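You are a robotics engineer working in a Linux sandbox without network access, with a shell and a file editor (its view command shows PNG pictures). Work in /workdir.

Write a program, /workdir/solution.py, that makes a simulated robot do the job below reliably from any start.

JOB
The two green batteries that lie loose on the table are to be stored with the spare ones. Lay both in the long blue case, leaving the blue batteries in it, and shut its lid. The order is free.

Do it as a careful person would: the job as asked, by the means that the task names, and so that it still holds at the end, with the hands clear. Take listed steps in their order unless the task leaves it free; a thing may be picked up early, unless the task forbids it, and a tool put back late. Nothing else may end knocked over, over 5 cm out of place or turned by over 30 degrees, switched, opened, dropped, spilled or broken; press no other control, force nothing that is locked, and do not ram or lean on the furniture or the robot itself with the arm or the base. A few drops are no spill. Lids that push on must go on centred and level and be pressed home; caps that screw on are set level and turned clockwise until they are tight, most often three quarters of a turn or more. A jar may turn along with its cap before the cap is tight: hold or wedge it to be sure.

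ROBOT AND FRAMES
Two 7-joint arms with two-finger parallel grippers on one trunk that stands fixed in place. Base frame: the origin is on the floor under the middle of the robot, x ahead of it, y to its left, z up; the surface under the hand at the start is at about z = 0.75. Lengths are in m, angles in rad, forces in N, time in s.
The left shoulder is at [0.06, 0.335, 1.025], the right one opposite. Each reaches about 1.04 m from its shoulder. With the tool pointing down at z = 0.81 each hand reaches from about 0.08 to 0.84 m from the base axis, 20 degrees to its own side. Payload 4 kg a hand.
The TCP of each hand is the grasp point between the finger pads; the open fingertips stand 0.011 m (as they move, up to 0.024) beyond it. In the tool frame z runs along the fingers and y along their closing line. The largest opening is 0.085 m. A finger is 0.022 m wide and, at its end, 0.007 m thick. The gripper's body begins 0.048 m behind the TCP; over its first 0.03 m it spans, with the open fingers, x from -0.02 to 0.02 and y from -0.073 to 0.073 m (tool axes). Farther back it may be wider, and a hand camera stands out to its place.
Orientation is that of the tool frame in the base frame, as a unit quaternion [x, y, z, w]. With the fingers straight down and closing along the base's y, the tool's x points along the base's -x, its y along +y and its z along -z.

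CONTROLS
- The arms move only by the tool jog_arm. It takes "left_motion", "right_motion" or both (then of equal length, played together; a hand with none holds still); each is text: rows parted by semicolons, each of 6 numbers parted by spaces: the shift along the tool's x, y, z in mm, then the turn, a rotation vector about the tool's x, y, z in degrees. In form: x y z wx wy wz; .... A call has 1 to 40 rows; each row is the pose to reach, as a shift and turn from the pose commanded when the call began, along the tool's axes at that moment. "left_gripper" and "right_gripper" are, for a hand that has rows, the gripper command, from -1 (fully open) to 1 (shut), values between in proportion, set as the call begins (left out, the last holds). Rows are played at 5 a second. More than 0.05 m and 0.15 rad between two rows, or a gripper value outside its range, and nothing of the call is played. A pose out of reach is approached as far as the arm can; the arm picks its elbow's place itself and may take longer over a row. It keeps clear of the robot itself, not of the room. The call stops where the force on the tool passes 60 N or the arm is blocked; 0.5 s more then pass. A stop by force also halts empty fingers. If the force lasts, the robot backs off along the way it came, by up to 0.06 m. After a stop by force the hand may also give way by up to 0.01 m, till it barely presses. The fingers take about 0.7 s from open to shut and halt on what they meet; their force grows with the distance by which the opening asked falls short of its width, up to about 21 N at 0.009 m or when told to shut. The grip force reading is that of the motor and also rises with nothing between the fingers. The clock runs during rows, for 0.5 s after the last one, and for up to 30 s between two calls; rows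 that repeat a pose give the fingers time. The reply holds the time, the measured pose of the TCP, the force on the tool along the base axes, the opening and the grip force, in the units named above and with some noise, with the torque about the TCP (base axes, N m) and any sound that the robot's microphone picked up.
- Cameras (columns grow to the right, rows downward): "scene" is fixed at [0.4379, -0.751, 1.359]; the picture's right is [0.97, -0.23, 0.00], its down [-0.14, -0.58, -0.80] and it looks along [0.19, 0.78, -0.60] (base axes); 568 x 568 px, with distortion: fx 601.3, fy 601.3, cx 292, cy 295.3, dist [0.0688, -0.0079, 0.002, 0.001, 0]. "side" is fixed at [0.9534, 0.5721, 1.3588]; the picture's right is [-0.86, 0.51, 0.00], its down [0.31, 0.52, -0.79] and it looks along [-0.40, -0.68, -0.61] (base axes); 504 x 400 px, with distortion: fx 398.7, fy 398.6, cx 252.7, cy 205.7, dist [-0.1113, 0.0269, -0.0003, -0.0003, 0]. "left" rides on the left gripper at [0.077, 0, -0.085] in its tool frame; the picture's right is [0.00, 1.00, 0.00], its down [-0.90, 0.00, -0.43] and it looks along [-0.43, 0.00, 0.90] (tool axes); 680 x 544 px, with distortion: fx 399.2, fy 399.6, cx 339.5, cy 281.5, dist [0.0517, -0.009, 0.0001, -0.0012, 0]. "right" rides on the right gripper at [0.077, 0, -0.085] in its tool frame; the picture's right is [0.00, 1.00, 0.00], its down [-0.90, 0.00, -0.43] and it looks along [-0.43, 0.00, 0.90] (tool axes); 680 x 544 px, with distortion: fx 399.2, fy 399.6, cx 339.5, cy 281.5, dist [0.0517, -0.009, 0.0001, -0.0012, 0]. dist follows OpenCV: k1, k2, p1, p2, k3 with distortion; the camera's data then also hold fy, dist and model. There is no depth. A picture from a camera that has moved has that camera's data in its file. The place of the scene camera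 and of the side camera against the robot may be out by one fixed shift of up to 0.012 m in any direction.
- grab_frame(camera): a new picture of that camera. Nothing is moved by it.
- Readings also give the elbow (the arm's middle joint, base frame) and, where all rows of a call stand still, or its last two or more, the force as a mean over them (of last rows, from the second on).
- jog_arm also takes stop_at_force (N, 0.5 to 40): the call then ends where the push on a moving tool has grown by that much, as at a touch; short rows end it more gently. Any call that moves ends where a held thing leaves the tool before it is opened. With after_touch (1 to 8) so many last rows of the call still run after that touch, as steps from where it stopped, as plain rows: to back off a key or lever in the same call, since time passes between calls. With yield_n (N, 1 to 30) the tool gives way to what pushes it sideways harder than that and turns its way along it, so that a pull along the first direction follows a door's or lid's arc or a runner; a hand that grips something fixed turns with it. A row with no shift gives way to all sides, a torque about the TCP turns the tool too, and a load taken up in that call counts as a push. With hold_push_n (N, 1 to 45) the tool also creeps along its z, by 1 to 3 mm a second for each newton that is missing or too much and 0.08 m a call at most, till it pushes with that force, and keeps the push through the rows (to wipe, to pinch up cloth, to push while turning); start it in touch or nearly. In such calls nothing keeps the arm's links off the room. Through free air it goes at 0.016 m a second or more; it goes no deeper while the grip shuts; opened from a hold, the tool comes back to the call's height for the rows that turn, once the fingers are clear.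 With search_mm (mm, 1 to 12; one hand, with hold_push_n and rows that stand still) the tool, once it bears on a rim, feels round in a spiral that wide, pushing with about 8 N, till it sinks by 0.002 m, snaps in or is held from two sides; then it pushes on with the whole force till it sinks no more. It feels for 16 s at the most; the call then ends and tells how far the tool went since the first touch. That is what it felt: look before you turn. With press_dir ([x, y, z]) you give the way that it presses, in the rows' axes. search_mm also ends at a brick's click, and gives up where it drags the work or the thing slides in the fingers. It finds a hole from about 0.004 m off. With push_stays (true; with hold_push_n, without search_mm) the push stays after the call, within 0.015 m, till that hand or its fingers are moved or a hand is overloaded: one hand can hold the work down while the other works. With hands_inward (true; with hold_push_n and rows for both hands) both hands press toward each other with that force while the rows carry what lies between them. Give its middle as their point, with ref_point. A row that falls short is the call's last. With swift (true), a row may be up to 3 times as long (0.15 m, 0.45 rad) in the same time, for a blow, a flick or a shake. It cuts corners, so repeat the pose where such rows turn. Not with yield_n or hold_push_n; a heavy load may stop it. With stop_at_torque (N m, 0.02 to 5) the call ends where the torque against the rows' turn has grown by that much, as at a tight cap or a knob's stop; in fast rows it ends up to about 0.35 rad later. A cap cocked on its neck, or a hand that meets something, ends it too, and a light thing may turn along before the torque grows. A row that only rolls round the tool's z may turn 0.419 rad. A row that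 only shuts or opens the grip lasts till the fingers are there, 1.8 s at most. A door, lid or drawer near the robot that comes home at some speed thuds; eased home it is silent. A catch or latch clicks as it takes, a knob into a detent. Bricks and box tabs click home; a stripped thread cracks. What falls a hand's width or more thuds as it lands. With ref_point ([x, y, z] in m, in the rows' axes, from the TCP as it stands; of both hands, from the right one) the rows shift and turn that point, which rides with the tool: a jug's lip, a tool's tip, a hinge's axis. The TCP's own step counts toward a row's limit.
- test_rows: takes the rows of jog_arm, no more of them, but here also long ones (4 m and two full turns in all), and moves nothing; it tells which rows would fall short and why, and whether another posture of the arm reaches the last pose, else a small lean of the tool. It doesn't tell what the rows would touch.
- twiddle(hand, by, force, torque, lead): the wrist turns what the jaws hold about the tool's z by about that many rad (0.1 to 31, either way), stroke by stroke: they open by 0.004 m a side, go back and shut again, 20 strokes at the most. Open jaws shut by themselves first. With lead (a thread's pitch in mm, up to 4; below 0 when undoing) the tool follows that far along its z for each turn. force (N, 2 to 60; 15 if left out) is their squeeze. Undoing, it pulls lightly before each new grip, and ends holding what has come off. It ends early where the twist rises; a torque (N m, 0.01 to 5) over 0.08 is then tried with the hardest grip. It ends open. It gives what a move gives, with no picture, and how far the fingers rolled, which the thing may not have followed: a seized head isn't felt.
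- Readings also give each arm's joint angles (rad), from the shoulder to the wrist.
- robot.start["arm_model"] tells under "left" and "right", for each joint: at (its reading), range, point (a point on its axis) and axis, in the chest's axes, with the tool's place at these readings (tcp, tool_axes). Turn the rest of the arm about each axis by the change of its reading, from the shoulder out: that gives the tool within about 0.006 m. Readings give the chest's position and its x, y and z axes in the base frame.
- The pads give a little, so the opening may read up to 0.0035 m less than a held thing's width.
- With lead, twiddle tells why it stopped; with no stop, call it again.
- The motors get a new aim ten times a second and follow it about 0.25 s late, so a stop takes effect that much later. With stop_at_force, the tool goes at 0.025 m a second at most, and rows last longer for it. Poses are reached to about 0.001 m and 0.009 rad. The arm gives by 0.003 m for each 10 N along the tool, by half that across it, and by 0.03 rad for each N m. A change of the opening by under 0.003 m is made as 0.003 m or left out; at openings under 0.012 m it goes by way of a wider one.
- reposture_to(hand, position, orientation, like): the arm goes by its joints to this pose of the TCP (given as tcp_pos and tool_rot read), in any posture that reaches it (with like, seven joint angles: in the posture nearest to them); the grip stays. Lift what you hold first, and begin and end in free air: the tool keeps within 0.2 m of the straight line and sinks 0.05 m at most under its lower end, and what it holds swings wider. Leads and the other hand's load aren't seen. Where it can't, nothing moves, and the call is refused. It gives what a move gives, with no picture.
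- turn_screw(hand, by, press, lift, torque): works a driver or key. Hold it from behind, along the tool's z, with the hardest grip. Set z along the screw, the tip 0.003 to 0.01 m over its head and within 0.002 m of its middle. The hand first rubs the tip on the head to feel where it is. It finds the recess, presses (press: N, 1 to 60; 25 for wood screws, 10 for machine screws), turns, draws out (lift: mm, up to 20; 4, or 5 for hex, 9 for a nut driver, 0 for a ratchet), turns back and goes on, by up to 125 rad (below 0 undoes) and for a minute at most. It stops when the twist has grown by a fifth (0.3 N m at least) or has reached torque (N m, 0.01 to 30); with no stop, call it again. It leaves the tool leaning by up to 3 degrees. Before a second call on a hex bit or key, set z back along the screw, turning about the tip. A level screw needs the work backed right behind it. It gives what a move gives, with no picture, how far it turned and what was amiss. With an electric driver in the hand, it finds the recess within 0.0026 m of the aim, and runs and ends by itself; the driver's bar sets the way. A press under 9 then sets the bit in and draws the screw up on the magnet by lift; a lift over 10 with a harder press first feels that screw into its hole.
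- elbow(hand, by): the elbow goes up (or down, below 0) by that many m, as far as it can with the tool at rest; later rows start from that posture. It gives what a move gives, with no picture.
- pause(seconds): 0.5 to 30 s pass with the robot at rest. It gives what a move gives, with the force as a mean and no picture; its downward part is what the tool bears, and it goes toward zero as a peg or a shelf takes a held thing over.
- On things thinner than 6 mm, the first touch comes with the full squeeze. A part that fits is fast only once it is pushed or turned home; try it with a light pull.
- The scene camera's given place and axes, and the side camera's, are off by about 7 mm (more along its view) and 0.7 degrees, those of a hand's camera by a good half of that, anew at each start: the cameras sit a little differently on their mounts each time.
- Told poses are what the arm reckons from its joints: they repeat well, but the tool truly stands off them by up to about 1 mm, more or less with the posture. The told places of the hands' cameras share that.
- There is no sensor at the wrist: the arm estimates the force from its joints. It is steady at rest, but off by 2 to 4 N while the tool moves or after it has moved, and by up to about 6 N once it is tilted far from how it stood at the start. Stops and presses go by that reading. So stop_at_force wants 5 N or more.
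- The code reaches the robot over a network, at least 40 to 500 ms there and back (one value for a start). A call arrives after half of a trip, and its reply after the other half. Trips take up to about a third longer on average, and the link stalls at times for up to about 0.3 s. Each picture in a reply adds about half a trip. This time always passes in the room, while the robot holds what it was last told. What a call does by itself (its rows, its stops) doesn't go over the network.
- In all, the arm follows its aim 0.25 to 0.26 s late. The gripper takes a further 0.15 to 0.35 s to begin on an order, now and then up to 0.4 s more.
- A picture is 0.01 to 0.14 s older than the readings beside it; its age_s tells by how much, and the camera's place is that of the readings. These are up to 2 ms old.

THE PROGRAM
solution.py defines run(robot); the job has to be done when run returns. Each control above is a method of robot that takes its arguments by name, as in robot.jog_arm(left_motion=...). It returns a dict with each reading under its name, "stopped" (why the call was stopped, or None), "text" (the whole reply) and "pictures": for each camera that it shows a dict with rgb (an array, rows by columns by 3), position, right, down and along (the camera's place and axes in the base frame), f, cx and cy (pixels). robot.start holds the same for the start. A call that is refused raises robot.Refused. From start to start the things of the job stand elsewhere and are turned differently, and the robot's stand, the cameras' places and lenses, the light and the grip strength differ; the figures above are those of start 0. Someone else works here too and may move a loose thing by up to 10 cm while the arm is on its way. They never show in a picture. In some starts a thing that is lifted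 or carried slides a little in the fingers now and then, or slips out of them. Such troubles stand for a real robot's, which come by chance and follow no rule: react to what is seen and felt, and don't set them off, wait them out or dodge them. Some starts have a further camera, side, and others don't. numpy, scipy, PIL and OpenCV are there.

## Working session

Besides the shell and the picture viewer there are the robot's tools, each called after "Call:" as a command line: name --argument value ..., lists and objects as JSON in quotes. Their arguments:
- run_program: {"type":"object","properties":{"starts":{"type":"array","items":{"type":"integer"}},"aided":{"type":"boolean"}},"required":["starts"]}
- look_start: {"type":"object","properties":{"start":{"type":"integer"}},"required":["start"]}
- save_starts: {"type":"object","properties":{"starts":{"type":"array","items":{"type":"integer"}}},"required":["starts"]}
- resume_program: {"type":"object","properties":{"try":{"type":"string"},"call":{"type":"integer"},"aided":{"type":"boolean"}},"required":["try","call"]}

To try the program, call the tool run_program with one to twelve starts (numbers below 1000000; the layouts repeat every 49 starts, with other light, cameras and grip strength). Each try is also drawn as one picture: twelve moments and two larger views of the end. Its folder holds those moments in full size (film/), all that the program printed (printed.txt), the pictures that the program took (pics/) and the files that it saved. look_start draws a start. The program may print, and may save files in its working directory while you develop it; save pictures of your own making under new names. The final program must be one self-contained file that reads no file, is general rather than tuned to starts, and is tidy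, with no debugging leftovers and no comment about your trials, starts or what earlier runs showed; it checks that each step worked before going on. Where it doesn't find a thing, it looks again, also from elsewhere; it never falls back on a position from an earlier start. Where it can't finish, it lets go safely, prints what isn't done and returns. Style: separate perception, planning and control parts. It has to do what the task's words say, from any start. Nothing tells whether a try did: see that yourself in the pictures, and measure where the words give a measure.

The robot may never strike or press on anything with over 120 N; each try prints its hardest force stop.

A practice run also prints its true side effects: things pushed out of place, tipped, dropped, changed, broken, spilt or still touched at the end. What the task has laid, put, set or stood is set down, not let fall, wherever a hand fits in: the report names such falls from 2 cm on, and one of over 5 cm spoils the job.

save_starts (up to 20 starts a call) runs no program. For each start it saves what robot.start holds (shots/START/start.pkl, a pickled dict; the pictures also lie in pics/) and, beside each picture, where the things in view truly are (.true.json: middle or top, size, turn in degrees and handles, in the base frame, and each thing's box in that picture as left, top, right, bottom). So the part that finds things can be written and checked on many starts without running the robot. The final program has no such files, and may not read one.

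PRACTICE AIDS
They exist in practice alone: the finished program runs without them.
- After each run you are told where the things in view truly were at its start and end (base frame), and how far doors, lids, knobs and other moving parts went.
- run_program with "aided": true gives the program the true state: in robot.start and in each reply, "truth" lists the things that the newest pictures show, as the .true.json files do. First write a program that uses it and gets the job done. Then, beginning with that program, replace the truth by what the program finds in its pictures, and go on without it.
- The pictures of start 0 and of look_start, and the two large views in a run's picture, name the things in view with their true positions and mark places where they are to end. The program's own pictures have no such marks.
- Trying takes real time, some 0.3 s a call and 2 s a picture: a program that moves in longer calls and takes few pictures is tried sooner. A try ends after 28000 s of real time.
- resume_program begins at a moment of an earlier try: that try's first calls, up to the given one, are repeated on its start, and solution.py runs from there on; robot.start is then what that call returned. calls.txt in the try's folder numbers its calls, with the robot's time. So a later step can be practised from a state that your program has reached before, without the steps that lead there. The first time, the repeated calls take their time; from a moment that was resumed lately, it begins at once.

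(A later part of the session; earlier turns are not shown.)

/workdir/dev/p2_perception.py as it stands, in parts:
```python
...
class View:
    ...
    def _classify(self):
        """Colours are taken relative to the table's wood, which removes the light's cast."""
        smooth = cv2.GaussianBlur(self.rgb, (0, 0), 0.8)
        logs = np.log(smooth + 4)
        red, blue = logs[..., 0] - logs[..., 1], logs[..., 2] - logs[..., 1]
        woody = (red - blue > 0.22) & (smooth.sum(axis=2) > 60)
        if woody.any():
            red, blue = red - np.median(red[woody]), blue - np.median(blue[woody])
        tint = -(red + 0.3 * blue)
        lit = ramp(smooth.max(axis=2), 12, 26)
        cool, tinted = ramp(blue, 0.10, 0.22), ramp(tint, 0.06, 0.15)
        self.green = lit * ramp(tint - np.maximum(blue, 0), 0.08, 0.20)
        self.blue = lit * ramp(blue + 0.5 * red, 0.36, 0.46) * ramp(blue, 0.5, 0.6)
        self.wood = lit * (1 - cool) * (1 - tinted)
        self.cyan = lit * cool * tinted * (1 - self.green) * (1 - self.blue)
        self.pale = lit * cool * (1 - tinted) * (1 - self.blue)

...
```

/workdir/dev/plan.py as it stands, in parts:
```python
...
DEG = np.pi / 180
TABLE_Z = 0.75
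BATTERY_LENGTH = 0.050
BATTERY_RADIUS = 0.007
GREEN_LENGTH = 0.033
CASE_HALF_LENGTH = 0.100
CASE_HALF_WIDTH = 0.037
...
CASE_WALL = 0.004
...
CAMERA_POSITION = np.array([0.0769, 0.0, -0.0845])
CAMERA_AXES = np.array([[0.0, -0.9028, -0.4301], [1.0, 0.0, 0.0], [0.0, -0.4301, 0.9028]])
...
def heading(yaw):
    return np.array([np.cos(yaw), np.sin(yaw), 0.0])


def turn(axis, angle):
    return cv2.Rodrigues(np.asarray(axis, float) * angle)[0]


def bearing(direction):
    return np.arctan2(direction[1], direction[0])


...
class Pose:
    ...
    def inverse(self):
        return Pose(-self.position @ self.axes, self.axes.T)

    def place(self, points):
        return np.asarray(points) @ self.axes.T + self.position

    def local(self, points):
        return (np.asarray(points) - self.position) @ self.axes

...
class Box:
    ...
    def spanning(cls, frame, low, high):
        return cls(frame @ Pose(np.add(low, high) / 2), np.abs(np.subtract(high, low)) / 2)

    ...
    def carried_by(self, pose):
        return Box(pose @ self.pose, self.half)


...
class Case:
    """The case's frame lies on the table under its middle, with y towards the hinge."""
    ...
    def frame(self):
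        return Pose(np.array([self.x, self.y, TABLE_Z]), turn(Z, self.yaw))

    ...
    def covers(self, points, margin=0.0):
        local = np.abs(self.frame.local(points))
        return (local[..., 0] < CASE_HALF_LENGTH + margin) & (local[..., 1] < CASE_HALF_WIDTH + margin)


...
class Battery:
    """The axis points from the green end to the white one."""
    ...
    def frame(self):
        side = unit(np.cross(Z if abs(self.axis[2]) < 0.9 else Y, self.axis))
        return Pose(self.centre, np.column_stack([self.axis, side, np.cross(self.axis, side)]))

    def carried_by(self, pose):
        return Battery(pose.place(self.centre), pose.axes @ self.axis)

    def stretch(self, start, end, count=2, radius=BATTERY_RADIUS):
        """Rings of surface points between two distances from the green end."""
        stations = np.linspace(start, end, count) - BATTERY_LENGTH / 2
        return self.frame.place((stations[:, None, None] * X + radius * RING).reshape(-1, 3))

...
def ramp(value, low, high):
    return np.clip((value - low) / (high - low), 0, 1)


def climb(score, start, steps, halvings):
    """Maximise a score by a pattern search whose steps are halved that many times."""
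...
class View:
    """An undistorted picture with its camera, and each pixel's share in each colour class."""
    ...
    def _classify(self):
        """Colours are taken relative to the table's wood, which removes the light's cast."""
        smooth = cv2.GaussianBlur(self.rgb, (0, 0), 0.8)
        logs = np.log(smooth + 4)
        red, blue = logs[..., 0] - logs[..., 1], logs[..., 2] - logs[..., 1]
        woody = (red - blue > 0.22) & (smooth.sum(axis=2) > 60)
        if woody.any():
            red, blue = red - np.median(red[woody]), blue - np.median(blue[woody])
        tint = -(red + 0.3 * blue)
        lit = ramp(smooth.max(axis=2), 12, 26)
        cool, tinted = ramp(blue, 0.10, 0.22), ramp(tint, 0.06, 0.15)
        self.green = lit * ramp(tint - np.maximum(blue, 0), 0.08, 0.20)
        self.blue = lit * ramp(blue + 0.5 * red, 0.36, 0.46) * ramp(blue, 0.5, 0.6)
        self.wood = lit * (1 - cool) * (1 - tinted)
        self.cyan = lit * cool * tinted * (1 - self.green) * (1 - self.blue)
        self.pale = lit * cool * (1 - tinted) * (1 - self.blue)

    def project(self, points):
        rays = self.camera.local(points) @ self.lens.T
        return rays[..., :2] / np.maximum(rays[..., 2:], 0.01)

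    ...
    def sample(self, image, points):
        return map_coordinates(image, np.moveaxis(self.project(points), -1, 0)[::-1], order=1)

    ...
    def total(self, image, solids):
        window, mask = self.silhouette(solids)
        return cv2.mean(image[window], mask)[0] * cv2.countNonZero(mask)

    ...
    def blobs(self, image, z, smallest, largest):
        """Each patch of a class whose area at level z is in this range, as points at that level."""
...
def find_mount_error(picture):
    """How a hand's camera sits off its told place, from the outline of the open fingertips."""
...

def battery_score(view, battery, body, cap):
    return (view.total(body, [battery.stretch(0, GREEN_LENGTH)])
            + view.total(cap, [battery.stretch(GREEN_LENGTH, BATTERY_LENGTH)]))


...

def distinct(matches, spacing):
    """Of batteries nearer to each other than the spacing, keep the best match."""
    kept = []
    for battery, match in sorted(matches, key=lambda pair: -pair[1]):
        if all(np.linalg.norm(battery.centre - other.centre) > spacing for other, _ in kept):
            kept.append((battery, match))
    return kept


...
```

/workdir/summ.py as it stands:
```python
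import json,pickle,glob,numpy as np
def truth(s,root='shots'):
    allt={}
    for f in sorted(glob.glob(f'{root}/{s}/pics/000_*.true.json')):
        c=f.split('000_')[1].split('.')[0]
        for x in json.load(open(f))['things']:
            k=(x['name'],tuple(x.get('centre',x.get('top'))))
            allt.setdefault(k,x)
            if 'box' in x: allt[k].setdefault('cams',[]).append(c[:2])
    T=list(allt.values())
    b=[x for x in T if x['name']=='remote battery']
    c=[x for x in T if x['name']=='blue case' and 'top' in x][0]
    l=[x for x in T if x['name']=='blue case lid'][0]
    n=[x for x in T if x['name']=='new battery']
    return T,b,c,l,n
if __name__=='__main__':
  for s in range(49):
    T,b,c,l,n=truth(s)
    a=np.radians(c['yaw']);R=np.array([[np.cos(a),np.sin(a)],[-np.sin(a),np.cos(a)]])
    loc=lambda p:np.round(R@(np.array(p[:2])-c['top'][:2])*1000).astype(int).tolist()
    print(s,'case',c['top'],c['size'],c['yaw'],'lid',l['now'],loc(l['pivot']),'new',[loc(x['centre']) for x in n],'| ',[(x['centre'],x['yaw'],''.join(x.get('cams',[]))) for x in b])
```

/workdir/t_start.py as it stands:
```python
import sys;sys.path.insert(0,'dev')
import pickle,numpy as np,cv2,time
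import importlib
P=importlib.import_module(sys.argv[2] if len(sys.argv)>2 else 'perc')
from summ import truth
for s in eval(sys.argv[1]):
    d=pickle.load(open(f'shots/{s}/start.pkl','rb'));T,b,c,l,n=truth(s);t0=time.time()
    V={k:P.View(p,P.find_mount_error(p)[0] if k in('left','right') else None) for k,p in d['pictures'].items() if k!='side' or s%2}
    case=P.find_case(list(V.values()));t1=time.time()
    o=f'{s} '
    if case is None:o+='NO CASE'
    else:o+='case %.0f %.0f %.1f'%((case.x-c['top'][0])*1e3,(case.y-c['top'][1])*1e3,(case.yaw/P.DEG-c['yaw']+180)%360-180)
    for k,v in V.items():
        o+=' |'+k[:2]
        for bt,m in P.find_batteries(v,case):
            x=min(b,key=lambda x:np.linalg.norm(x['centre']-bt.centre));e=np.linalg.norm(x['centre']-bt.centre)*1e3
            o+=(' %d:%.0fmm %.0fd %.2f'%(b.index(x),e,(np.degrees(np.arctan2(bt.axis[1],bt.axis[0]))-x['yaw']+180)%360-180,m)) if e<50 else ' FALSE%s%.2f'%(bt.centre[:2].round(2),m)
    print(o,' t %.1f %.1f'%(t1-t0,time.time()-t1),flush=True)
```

```bash
cd /workdir && python - <<'EOF'
p='/workdir/dev/p2_perception.py';s=open(p).read()
s=s.replace('''        self.green = lit * ramp(tint - np.maximum(blue, 0), 0.08, 0.20)
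''','''        self.green = lit * ramp(tint - np.maximum(blue, 0), 0.08, 0.20)
''')
a=s.index('def battery_score');b=s.index('def distinct')
s=s[:a]+'''def find_spares(view, case):
    """Boxes, in the case's frame, round the blue batteries that lie in the tray."""
    corner = np.array([CASE_WALL - CASE_HALF_LENGTH, CASE_WALL - CASE_HALF_WIDTH])
    spots = corner + 0.001 * np.moveaxis(np.indices(np.round(-2000 * corner).astype(int)), 0, -1)
    cells = case.frame.place(np.dstack([spots, np.full(spots.shape[:2], CASE_WALL + BATTERY_RADIUS)]))
    blue, pale = (np.uint8(view.sample(image, cells) > 0.5) for image in (view.blue, view.pale))
    blue = cv2.morphologyEx(blue, cv2.MORPH_OPEN, np.ones((2, 2)))
    joined = cv2.morphologyEx(blue | pale & cv2.dilate(blue, np.ones((39, 39))), cv2.MORPH_CLOSE, np.ones((5, 5)))
    count, labels = cv2.connectedComponents(joined)
    patches = [spots[labels == label] for label in range(1, count) if blue[labels == label].sum() > 120]
    return [Box.spanning(Pose(np.zeros(3)), np.r_[patch.min(axis=0) - 0.002, CASE_WALL],
                         np.r_[patch.max(axis=0) + 0.002, CASE_WALL + 2 * BATTERY_RADIUS]) for patch in patches]


class BatteryEvidence:
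    """What a picture tells of green batteries near a point, with their lettering and gloss filled in."""

    def __init__(self, view, point):
        pixels = 0.003 * view.lens[0, 0] / np.linalg.norm(point - view.camera.position)
        disc = cv2.getStructuringElement(cv2.MORPH_ELLIPSE, (2 * int(np.clip(pixels, 1, 15)) + 1,) * 2)
        self.view = view
        self.green = cv2.morphologyEx(view.green, cv2.MORPH_CLOSE, disc)
        self.body = self.green - (1 - self.green) * (view.wood + 0.5 * (view.cyan + view.pale + view.blue))
        self.cap = 0.5 * (view.pale - view.wood - 0.3 * view.cyan) - self.green

    def score(self, battery):
        return (self.view.total(self.body, [battery.stretch(0, GREEN_LENGTH)])
                + self.view.total(self.cap, [battery.stretch(GREEN_LENGTH, BATTERY_LENGTH)]))

    def match(self, battery):
        """How far the picture shows a green cylinder with a white cap there, from 0 to 1."""
        view = self.view
        body, cap = battery.stretch(0.002, GREEN_LENGTH - 0.002), battery.stretch(0.040, 0.047, radius=0.005)
        halo = battery.stretch(-0.012, BATTERY_LENGTH + 0.012, radius=0.018)
        filled = view.total(self.green, [body]) / view.area(body)
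        whole = view.total(self.green, [battery.stretch(-0.002, GREEN_LENGTH + 0.002, radius=0.009)])
        alone = whole / max(view.total(self.green, [halo]), 1.0)
        capped = view.total(view.pale + view.cyan, [cap]) / view.area(cap)
        return min(filled, 1.0) * ramp(alone, 0.3, 0.65) * (0.3 + 0.7 * ramp(capped, 0.1, 0.5))


def find_batteries(view, case):
    """The green batteries that lie in view, on the table or in the case, each with its match."""
    joined = cv2.morphologyEx(view.green, cv2.MORPH_CLOSE, np.ones((3, 3)))
    found = []
    for patch in view.blobs(joined, TABLE_Z + BATTERY_RADIUS, 0.00012, 0.0016):
        middle = patch.mean(axis=0)
        evidence = BatteryEvidence(view, middle)
        level = TABLE_Z + BATTERY_RADIUS + (CASE_WALL if case is not None and case.covers(middle) else 0)
        along = np.linalg.svd(patch - middle, full_matrices=False)[2][0]

        def lying(values):
            axis = heading(values[2])
            return Battery(np.r_[values[:2], level] + axis * (BATTERY_LENGTH - GREEN_LENGTH) / 2, axis)

        fits = [climb(lambda values: evidence.score(lying(values)), (*middle[:2], bearing(along) + flip),
                      (0.003, 0.003, 0.2), 4) for flip in (0, np.pi)]
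        battery = lying(max(fits, key=lambda fit: fit[1])[0])
        found.append((battery, evidence.match(battery)))
    return distinct([pair for pair in found if pair[1] > 0.35], 0.01)


def find_held(view, tool, expected):
    """The battery between the fingers, in the tool frame, as it may have slid from where it is expected."""
    evidence = BatteryEvidence(view, tool.place(expected.centre))
    area = view.area(expected.carried_by(tool).stretch(0, GREEN_LENGTH))

    def slid(values):
        return Battery(expected.centre + values[0] * X + values[1] * Z, turn(Y, values[2]) @ expected.axis)

    def score(values):
        return evidence.score(slid(values).carried_by(tool)) / area - 0.03 * np.sum(np.abs(values) / (0.004, 0.004, 0.15))

    held = slid(climb(score, np.zeros(3), (0.004, 0.004, 0.15), 4)[0])
    return held, evidence.match(held.carried_by(tool))


'''+s[b:]
open(p,'w').write(s)
EOF
cat > t_close.py <<'EOF'
import sys,pickle,time,numpy as np
src=''.join(open(f'dev/{f}.py').read() for f in('p1_geometry','p2_perception','p3_planning'))
open('dev/plan.py','w').write(src);sys.path.insert(0,'dev')
from plan import *
S=pickle.load(open('runs/005_start1/shots.pkl','rb'))
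st=pickle.load(open('shots/1/start.pkl','rb'))
me,q=find_mount_error(st['pictures']['right']);print(me.position,q)
case=Case(0.54,-0.051,5*DEG)
for i in range(17):
    cam,p,T=S[i];v=View(p,me);t0=time.time()
    told=Pose(np.array(p['position']),np.column_stack([p['right'],p['down'],p['along']]));tool=told@Pose(CAMERA_POSITION,CAMERA_AXES).inverse()
    tb=[x for x in T if x['name']=='remote battery']
    o=f'{i} '
    for b,m in find_batteries(v,case):
        x=min(tb,key=lambda x:np.linalg.norm(x['centre']-b.centre));o+=f" bat {np.round((b.centre-x['centre'])*1000,1)} {bearing(b.axis)/DEG-x['yaw']:.1f} m{m:.2f}"
    o+=' spares '+str([(np.round((b.pose.position-b.half)[:2]*1000),np.round((b.pose.position+b.half)[:2]*1000)) for b in find_spares(v,case)])
    if 5<=i<=10:
        x=min(tb,key=lambda x:np.linalg.norm(x['centre']-tool.position))
        for d in((0,0,0),(0.005,0,0),(0,0,0.005),(-0.008,0,-0.004)):
            h,m=find_held(v,tool,Battery(np.array([0,0,0.019])+d,X));o+=f"\n     held {np.round(h.centre*1000,1)} {np.round(h.axis,2)} m{m:.2f} true {np.round(tool.local(x['centre'])*1000,1)}"
    print(o,f'{time.time()-t0:.2f}')
EOF
python t_close.py
```

```text
[0.0030375 0.000375  0.0086875] 0.82684445
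0  spares [(array([-94., -30.]), array([-30.,  23.]))] 0.03
1  bat [ 1.  -0.8  0. ] -0.2 m1.00 spares [(array([-94., -35.]), array([-25.,  23.]))] 0.02
2  bat [ 0.3 -1.1  0. ] 0.1 m0.99 spares [(array([-59., -20.]), array([-23.,  17.]))] 0.03
3  bat [ 0.7 -1.5  0. ] 0.2 m0.91 spares [] 0.03
4  bat [ 0.5 -1.2  0. ] 0.3 m0.82 spares [] 0.04
5  bat [ 0.6 -0.9  0. ] -1.3 m0.80 spares []
     held [ 2.  0. 19.] [1. 0. 0.] m0.79 true [ 0.7 -0.3 19.2]
     held [ 2.3  0.  19. ] [1. 0. 0.] m0.79 true [ 0.7 -0.3 19.2]
     held [-2.  0. 24.] [1.   0.   0.05] m0.82 true [ 0.7 -0.3 19.2]
     held [ 2.  0. 19.] [1. 0. 0.] m0.79 true [ 0.7 -0.3 19.2] 0.12
6  bat [-17.4  17.9 -31. ] 1.2 m0.92 spares []
     held [ 1.8  0.  19.5] [1. 0. 0.] m0.77 true [ 1.1 -0.5 18.5]
     held [ 2.3  0.  19. ] [1. 0. 0.] m0.77 true [ 1.1 -0.5 18.5]
     held [-2.  0. 24.] [1.   0.   0.05] m0.81 true [ 1.1 -0.5 18.5]
     held [ 1.7  0.  19.5] [1. 0. 0.] m0.77 true [ 1.1 -0.5 18.5] 0.12
7  bat [-1.9 -5.8  0. ] -357.1 m0.51 spares [(array([-93., -31.]), array([-30.,  23.]))]
     held [ 0.8  0.  21. ] [1. 0. 0.] m0.71 true [ 0.7 -0.7 18.8]
     held [ 2.5  0.  19. ] [ 1.    0.   -0.01] m0.72 true [ 0.7 -0.7 18.8]
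     held [-1.8  0.  24. ] [1.   0.   0.04] m0.73 true [ 0.7 -0.7 18.8]
     held [-1.5  0.  23. ] [1. 0. 0.] m0.74 true [ 0.7 -0.7 18.8] 0.12
8  bat [  -3.1   78.2 -114. ] -11.5 m0.77 spares [(array([-95., -32.]), array([-30.,  23.]))]
     held [ 0.5  0.  21. ] [1. 0. 0.] m0.71 true [ 0.6 -0.6 18.7]
     held [ 2.5  0.  19. ] [1. 0. 0.] m0.69 true [ 0.6 -0.6 18.7]
     held [-1.8  0.  24. ] [1.   0.   0.05] m0.72 true [ 0.6 -0.6 18.7]
     held [-1.7  0.  23. ] [1. 0. 0.] m0.73 true [ 0.6 -0.6 18.7] 0.12
9  bat [  0.3  18.  -24. ] 1.3 m0.81 spares [(array([-95., -31.]), array([-29.,  25.]))]
     held [ 2.   0.  19.5] [1. 0. 0.] m0.66 true [ 0.1 -0.2 19.2]
     held [ 2.5  0.  19. ] [1. 0. 0.] m0.67 true [ 0.1 -0.2 19.2]
     held [-1.8  0.  24. ] [1.   0.   0.04] m0.70 true [ 0.1 -0.2 19.2]
     held [-1.7  0.  23. ] [1. 0. 0.] m0.71 true [ 0.1 -0.2 19.2] 0.12
10  bat [ 0.5 -1.7 -1. ] -1.9 m0.62 spares [(array([-89., -30.]), array([-28.,  25.]))]
     held [ 2.3  0.  19. ] [1. 0. 0.] m0.63 true [-0.2 -0.2 19. ]
     held [ 2.5  0.  19. ] [1. 0. 0.] m0.63 true [-0.2 -0.2 19. ]
     held [-1.8  0.  24. ] [1.   0.   0.04] m0.66 true [-0.2 -0.2 19. ]
     held [-0.2  0.  22. ] [1. 0. 0.] m0.65 true [-0.2 -0.2 19. ] 0.13
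11  bat [ 0.1 -2.2  0. ] 0.9 m0.77 spares [(array([-89., -30.]), array([-28.,  25.]))] 0.04
12  bat [ 0.7 -2.2  0. ] 0.4 m0.89 spares [(array([-94., -32.]), array([-30.,  23.]))] 0.03
13  bat [ 0.6 -2.   0. ] 0.3 m0.98 spares [(array([-94., -35.]), array([-30.,  23.]))] 0.02
14  bat [ 0.1 -2.3  0. ] 0.0 m0.98 spares [(array([-95., -35.]), array([-31.,  23.]))] 0.03
15  bat [ 0.5 -2.   0. ] -0.2 m0.99 spares [(array([-95., -35.]), array([-30.,  23.]))] 0.03
16  bat [ 0.5 -1.9  0. ] -0.1 m0.98 spares [(array([-95., -35.]), array([-30.,  23.]))] 0.03
```

```bash
cd /workdir && cat > t_vis.py <<'EOF'
import sys,pickle,numpy as np
sys.path.insert(0,'dev')
from plan import *
S=pickle.load(open('runs/005_start1/shots.pkl','rb'))
st=pickle.load(open('shots/1/start.pkl','rb'))
me,q=find_mount_error(st['pictures']['right'])
ims=[]
for i in (4,5,10):
    cam,p,T=S[i];v=View(p,me)
    told=Pose(np.array(p['position']),np.column_stack([p['right'],p['down'],p['along']]));tool=told@Pose(CAMERA_POSITION,CAMERA_AXES).inverse()
    b=max(find_batteries(v,None),key=lambda x:x[1])[0] if i<10 else find_held(v,tool,Battery(np.array([0,0,0.019]),X))[0].carried_by(tool)
    e=BatteryEvidence(v,b.centre)
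    im=np.ascontiguousarray((255*(v.rgb/255)**0.7).astype(np.uint8))
    for a,c in((0,GREEN_LENGTH),(GREEN_LENGTH,BATTERY_LENGTH)): cv2.polylines(im,[cv2.convexHull(v.project(b.stretch(a,c)).astype(np.int32))],True,(255,0,0),1)
    cl=(np.dstack([v.pale+0.4*v.wood,e.green+v.pale+0.25*v.wood+0.3*v.cyan,v.pale+v.cyan])*255).clip(0,255).astype(np.uint8)
    ims+=[im[250:480,260:420],cl[250:480,260:420]]
cv2.imwrite('pics/m.png',cv2.resize(np.hstack(ims),None,fx=2,fy=2,interpolation=0)[...,::-1])
EOF
python t_vis.py
```

```text
(no output)
```

View /workdir/pics/m.png

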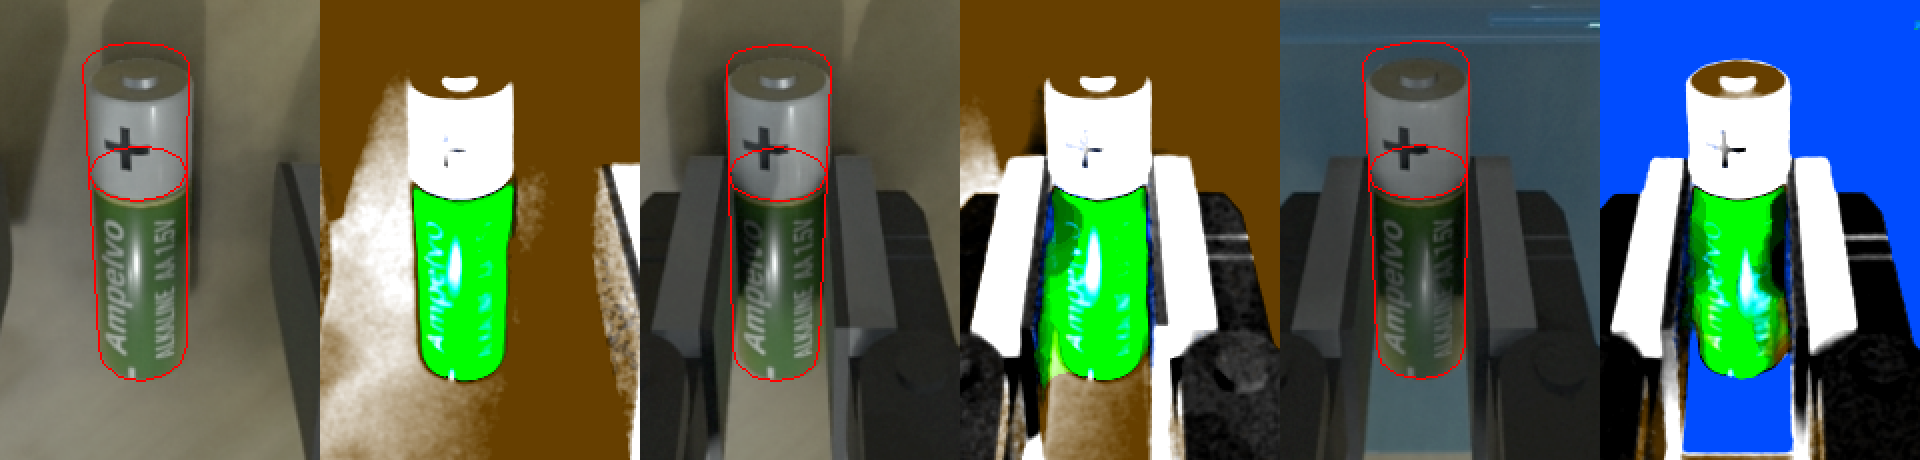

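```bash
cd /workdir && python - <<'EOF'
p='/workdir/dev/p2_perception.py';s=open(p).read()
a=s.index('    def score(self, battery):');b=s.index('def find_batteries')
s=s[:a]+'''    def _over_side(self, image, battery, start, end):
        """The sum of an image over a stretch of the battery's side, without the end that faces the camera."""
        facing = end if battery.axis @ (self.view.camera.position - battery.centre) > 0 else start
        return (self.view.total(image, [battery.stretch(start, end)])
                - self.view.total(image, [battery.stretch(facing, facing)]))

    def score(self, battery):
        return (self._over_side(self.body, battery, 0, GREEN_LENGTH)
                + self._over_side(self.cap, battery, GREEN_LENGTH, BATTERY_LENGTH - 0.001))

    def match(self, battery):
        """How far the picture shows a green cylinder with a white cap there, from 0 to 1."""
        view = self.view
        body = battery.stretch(0.004, GREEN_LENGTH - 0.004, radius=0.0055)
        cap = battery.stretch(GREEN_LENGTH + 0.006, BATTERY_LENGTH - 0.004, radius=0.005)
        halo = battery.stretch(-0.012, BATTERY_LENGTH + 0.012, radius=0.018)
        filled = view.total(self.green, [body]) / view.area(body)
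        whole = view.total(self.green, [battery.stretch(-0.002, GREEN_LENGTH + 0.002, radius=0.009)])
        alone = whole / max(view.total(self.green, [halo]), 1.0)
        capped = view.total(view.pale + view.cyan, [cap]) / view.area(cap)
        return min(filled, 1.0) * ramp(alone, 0.3, 0.65) * (0.3 + 0.7 * ramp(capped, 0.1, 0.5))


'''+s[b:]
s=s.replace("lit = ramp(smooth.max(axis=2), 12, 26)","lit = ramp(smooth.max(axis=2), 10, 22)")
open(p,'w').write(s)
EOF
python t_close.py | cut -c1-100; cat dev/p1_geometry.py dev/p2_perception.py > dev/perc.py; python t_start.py "range(0,49,3)"
```

```text
[0.0030375 0.000375  0.0086875] 0.82684445
0  spares [(array([-94., -30.]), array([-30.,  23.]))] 0.04
1  bat [ 1.8 -1.8  0. ] -0.2 m1.00 spares [(array([-94., -35.]), array([-25.,  23.]))] 0.04
2  bat [ 1.1 -1.8  0. ] 0.1 m1.00 spares [(array([-59., -20.]), array([-23.,  17.]))] 0.04
3  bat [ 1.  -1.7  0. ] -0.5 m0.98 spares [] 0.04
4  bat [ 0.5 -1.7  0. ] 0.1 m0.91 spares [] 0.05
5  bat [ 0.9 -1.4  0. ] -0.4 m0.88 spares []
     held [ 2.3  0.  19. ] [1. 0. 0.] m0.89 true [ 0.7 -0.3 19.2]
     held [ 2.5  0.  19. ] [1. 0. 0.] m0.88 true [ 0.7 -0.3 19.2]
     held [-1.8  0.  24. ] [1.   0.   0.05] m0.92 true [ 0.7 -0.3 19.2]
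     held [ 2.8  0.  18.5] [1. 0. 0.] m0.89 true [ 0.7 -0.3 19.2] 0.17
6  bat [-13.8  14.6 -31. ] 1.9 m0.88 spares []
     held [ 2.3  0.  19. ] [1. 0. 0.] m0.88 true [ 1.1 -0.5 18.5]
     held [ 2.5  0.  19. ] [1. 0. 0.] m0.87 true [ 1.1 -0.5 18.5]
     held [-1.  0. 23.] [1.   0.   0.04] m0.91 true [ 1.1 -0.5 18.5]
     held [ 2.3  0.  19. ] [1. 0. 0.] m0.88 true [ 1.1 -0.5 18.5] 0.17
7  bat [15.2 -3.2  0. ] -100.0 m0.64 spares [(array([-93., -31.]), array([-30.,  23.]))]
     held [ 2.   0.  19.8] [ 1.    0.   -0.01] m0.84 true [ 0.7 -0.7 18.8]
     held [ 4.5  0.  17. ] [ 1.    0.   -0.05] m0.85 true [ 0.7 -0.7 18.8]
     held [-1.5  0.  24. ] [1.   0.   0.03] m0.87 true [ 0.7 -0.7 18.8]
     held [-1.   0.  23.2] [1.   0.   0.03] m0.87 true [ 0.7 -0.7 18.8] 0.18
8  bat [   4.6   87.6 -114. ] 105.5 m1.00 spares [(array([-95., -32.]), array([-30.,  23.]))]
     held [ 1.8  0.  20. ] [1. 0. 0.] m0.86 true [ 0.6 -0.6 18.7]
     held [ 2.5  0.  19. ] [ 1.    0.   -0.01] m0.87 true [ 0.6 -0.6 18.7]
     held [-1.5  0.  23.8] [1.   0.   0.05] m0.89 true [ 0.6 -0.6 18.7]
     held [-1.  0. 23.] [1.   0.   0.04] m0.89 true [ 0.6 -0.6 18.7] 0.17
9  bat [  0.4  14.6 -24. ] -0.7 m0.83 spares [(array([-95., -31.]), array([-29.,  25.]))]
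     held [ 2.7  0.  18.8] [ 1.    0.   -0.01] m0.83 true [ 0.1 -0.2 19.2]
     held [ 2.5  0.  19. ] [ 1.    0.   -0.01] m0.86 true [ 0.1 -0.2 19.2]
     held [ 0.   0.  22.2] [1.   0.   0.01] m0.84 true [ 0.1 -0.2 19.2]
     held [-1.  0. 23.] [1.   0.   0.04] m0.86 true [ 0.1 -0.2 19.2] 0.17
10  bat [ 0.4 -1.8 -1. ] -1.8 m0.85 spares [(array([-89., -30.]), array([-28.,  25.]))]
     held [ 2.   0.  19.5] [1. 0. 0.] m0.81 true [-0.2 -0.2 19. ]
     held [ 4.2  0.  17. ] [ 1.    0.   -0.04] m0.80 true [-0.2 -0.2 19. ]
     held [ 0.   0.  22.2] [1.   0.   0.01] m0.82 true [-0.2 -0.2 19. ]
     held [ 2.   0.  19.5] [1. 0. 0.] m0.81 true [-0.2 -0.2 19. ] 0.17
11  bat [ 0.1 -2.2  0. ] 1.0 m0.92 spares [(array([-89., -30.]), array([-28.,  25.]))] 0.05
12  bat [ 0.8 -3.   0. ] -1.0 m1.00 spares [(array([-94., -32.]), array([-30.,  23.]))] 0.05
13  bat [ 0.6 -2.5  0. ] 0.3 m1.00 spares [(array([-94., -35.]), array([-30.,  23.]))] 0.04
14  bat [ 0.3 -2.5  0. ] 0.0 m1.00 spares [(array([-95., -35.]), array([-31.,  23.]))] 0.05
15  bat [ 0.4 -2.4  0. ] 1.2 m1.00 spares [(array([-95., -35.]), array([-30.,  23.]))] 0.05
16  bat [ 0.5 -2.2  0. ] -0.1 m1.00 spares [(array([-95., -35.]), array([-30.,  23.]))] 0.05
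0 case -2 -2 -1.8 |sc 0:9mm -1d 1.00 1:12mm -5d 0.98 |ri 0:6mm -4d 0.93 |le 1:5mm -3d 1.00  t 0.4 0.2
3 case -5 3 -1.4 |sc 1:21mm 3d 1.00 0:18mm 1d 1.00 |ri 1:5mm 0d 1.00 |le 1:0mm -0d 1.00 0:1mm -4d 1.00 |si 1:8mm -0d 1.00 0:7mm -3d 0.99  t 0.5 0.3
6 case 1 -1 -1.4 |sc 0:6mm 2d 1.00 1:4mm 0d 1.00 |ri 0:5mm 0d 0.94 |le 1:2mm 2d 1.00 0:3mm 1d 0.87  t 0.5 0.2
9 case -2 -0 -0.2 |sc 0:4mm -0d 1.00 1:2mm -0d 1.00 |ri 0:6mm 0d 0.64 |le |si 1:16mm 3d 1.00 0:11mm -1d 1.00  t 0.5 0.2
12 case 1 -3 0.0 |sc 1:15mm -1d 1.00 0:13mm 1d 1.00 |ri 0:4mm 0d 1.00 1:4mm 1d 0.99 |le 1:3mm -3d 1.00  t 0.4 0.2
15 case -2 -5 -0.4 |sc 0:35mm 3d 1.00 1:22mm 1d 0.98 FALSE[ 0.89 -0.64]0.36 |ri |le 1:0mm -2d 1.00 0:3mm 1d 0.89 |si 1:26mm -5d 1.00 0:14mm 6d 1.00  t 0.7 0.3
18 case 2 -0 0.3 |sc 0:13mm -0d 1.00 1:20mm 1d 0.97 |ri 0:2mm 1d 0.97 |le 1:2mm -0d 1.00  t 0.4 0.1
21 case 3 -1 0.9 |sc 0:14mm -3d 1.00 1:5mm -1d 0.98 |ri 1:6mm 2d 1.00 0:5mm -1d 1.00 |le 1:1mm -0d 1.00 |si 1:17mm 3d 1.00 0:7mm -2d 1.00  t 0.6 0.2
24 case 0 1 0.7 |sc 1:10mm 2d 1.00 0:5mm 1d 1.00 |ri 0:3mm -0d 1.00 |le 1:3mm -1d 0.83  t 0.4 0.2
27 case 3 -3 -0.2 |sc 1:45mm 1d 1.00 0:28mm -1d 1.00 |ri 0:3mm 2d 0.94 |le 0:8mm 1d 1.00 1:9mm -1d 0.89 |si 0:12mm 5d 1.00 1:10mm 2d 1.00 FALSE[0.7 0.6]1.00  t 0.5 0.3
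30 case 2 -0 0.8 |sc 0:11mm -1d 1.00 1:8mm 2d 1.00 |ri 0:0mm -0d 1.00 1:1mm -0d 0.91 |le 1:2mm 2d 1.00  t 0.5 0.2
33 case 2 -1 -0.1 |sc 0:7mm -1d 1.00 1:10mm -1d 1.00 |ri 0:2mm -3d 1.00 |le 1:1mm -0d 1.00 |si 1:8mm 0d 1.00 0:8mm 2d 0.95  t 0.4 0.3
36 case 20 -8 1.0 |sc 1:22mm -1d 1.00 0:23mm 2d 0.99 |ri |le 1:2mm -0d 1.00  t 0.4 0.2
39 case -1 -1 -0.2 |sc 1:10mm 1d 1.00 0:7mm 1d 0.90 |ri 0:2mm 0d 1.00 |le 0:4mm -3d 1.00 1:5mm -1d 0.93 |si 1:4mm -3d 1.00 0:4mm -1d 0.88 FALSE[ 1.01 -0.65]0.44  t 0.4 0.3
42 case -2 -1 -0.2 |sc 1:8mm 1d 1.00 0:4mm -0d 1.00 |ri 1:5mm -1d 0.97 0:4mm -0d 0.96 |le 1:8mm 111d 0.53  t 0.5 0.2
45 case 1 4 0.7 |sc 0:5mm -1d 1.00 1:12mm 2d 0.95 |ri 0:2mm 2d 1.00 |le 1:1mm -2d 1.00 |si 1:7mm 3d 1.00 0:4mm -7d 1.00  t 0.4 0.2
48 case -2 2 0.9 |sc 0:26mm 1d 1.00 1:32mm 3d 0.96 |ri 1:1mm -1d 1.00 0:1mm 1d 1.00 |le 1:7mm -1d 1.00  t 0.4 0.2
```

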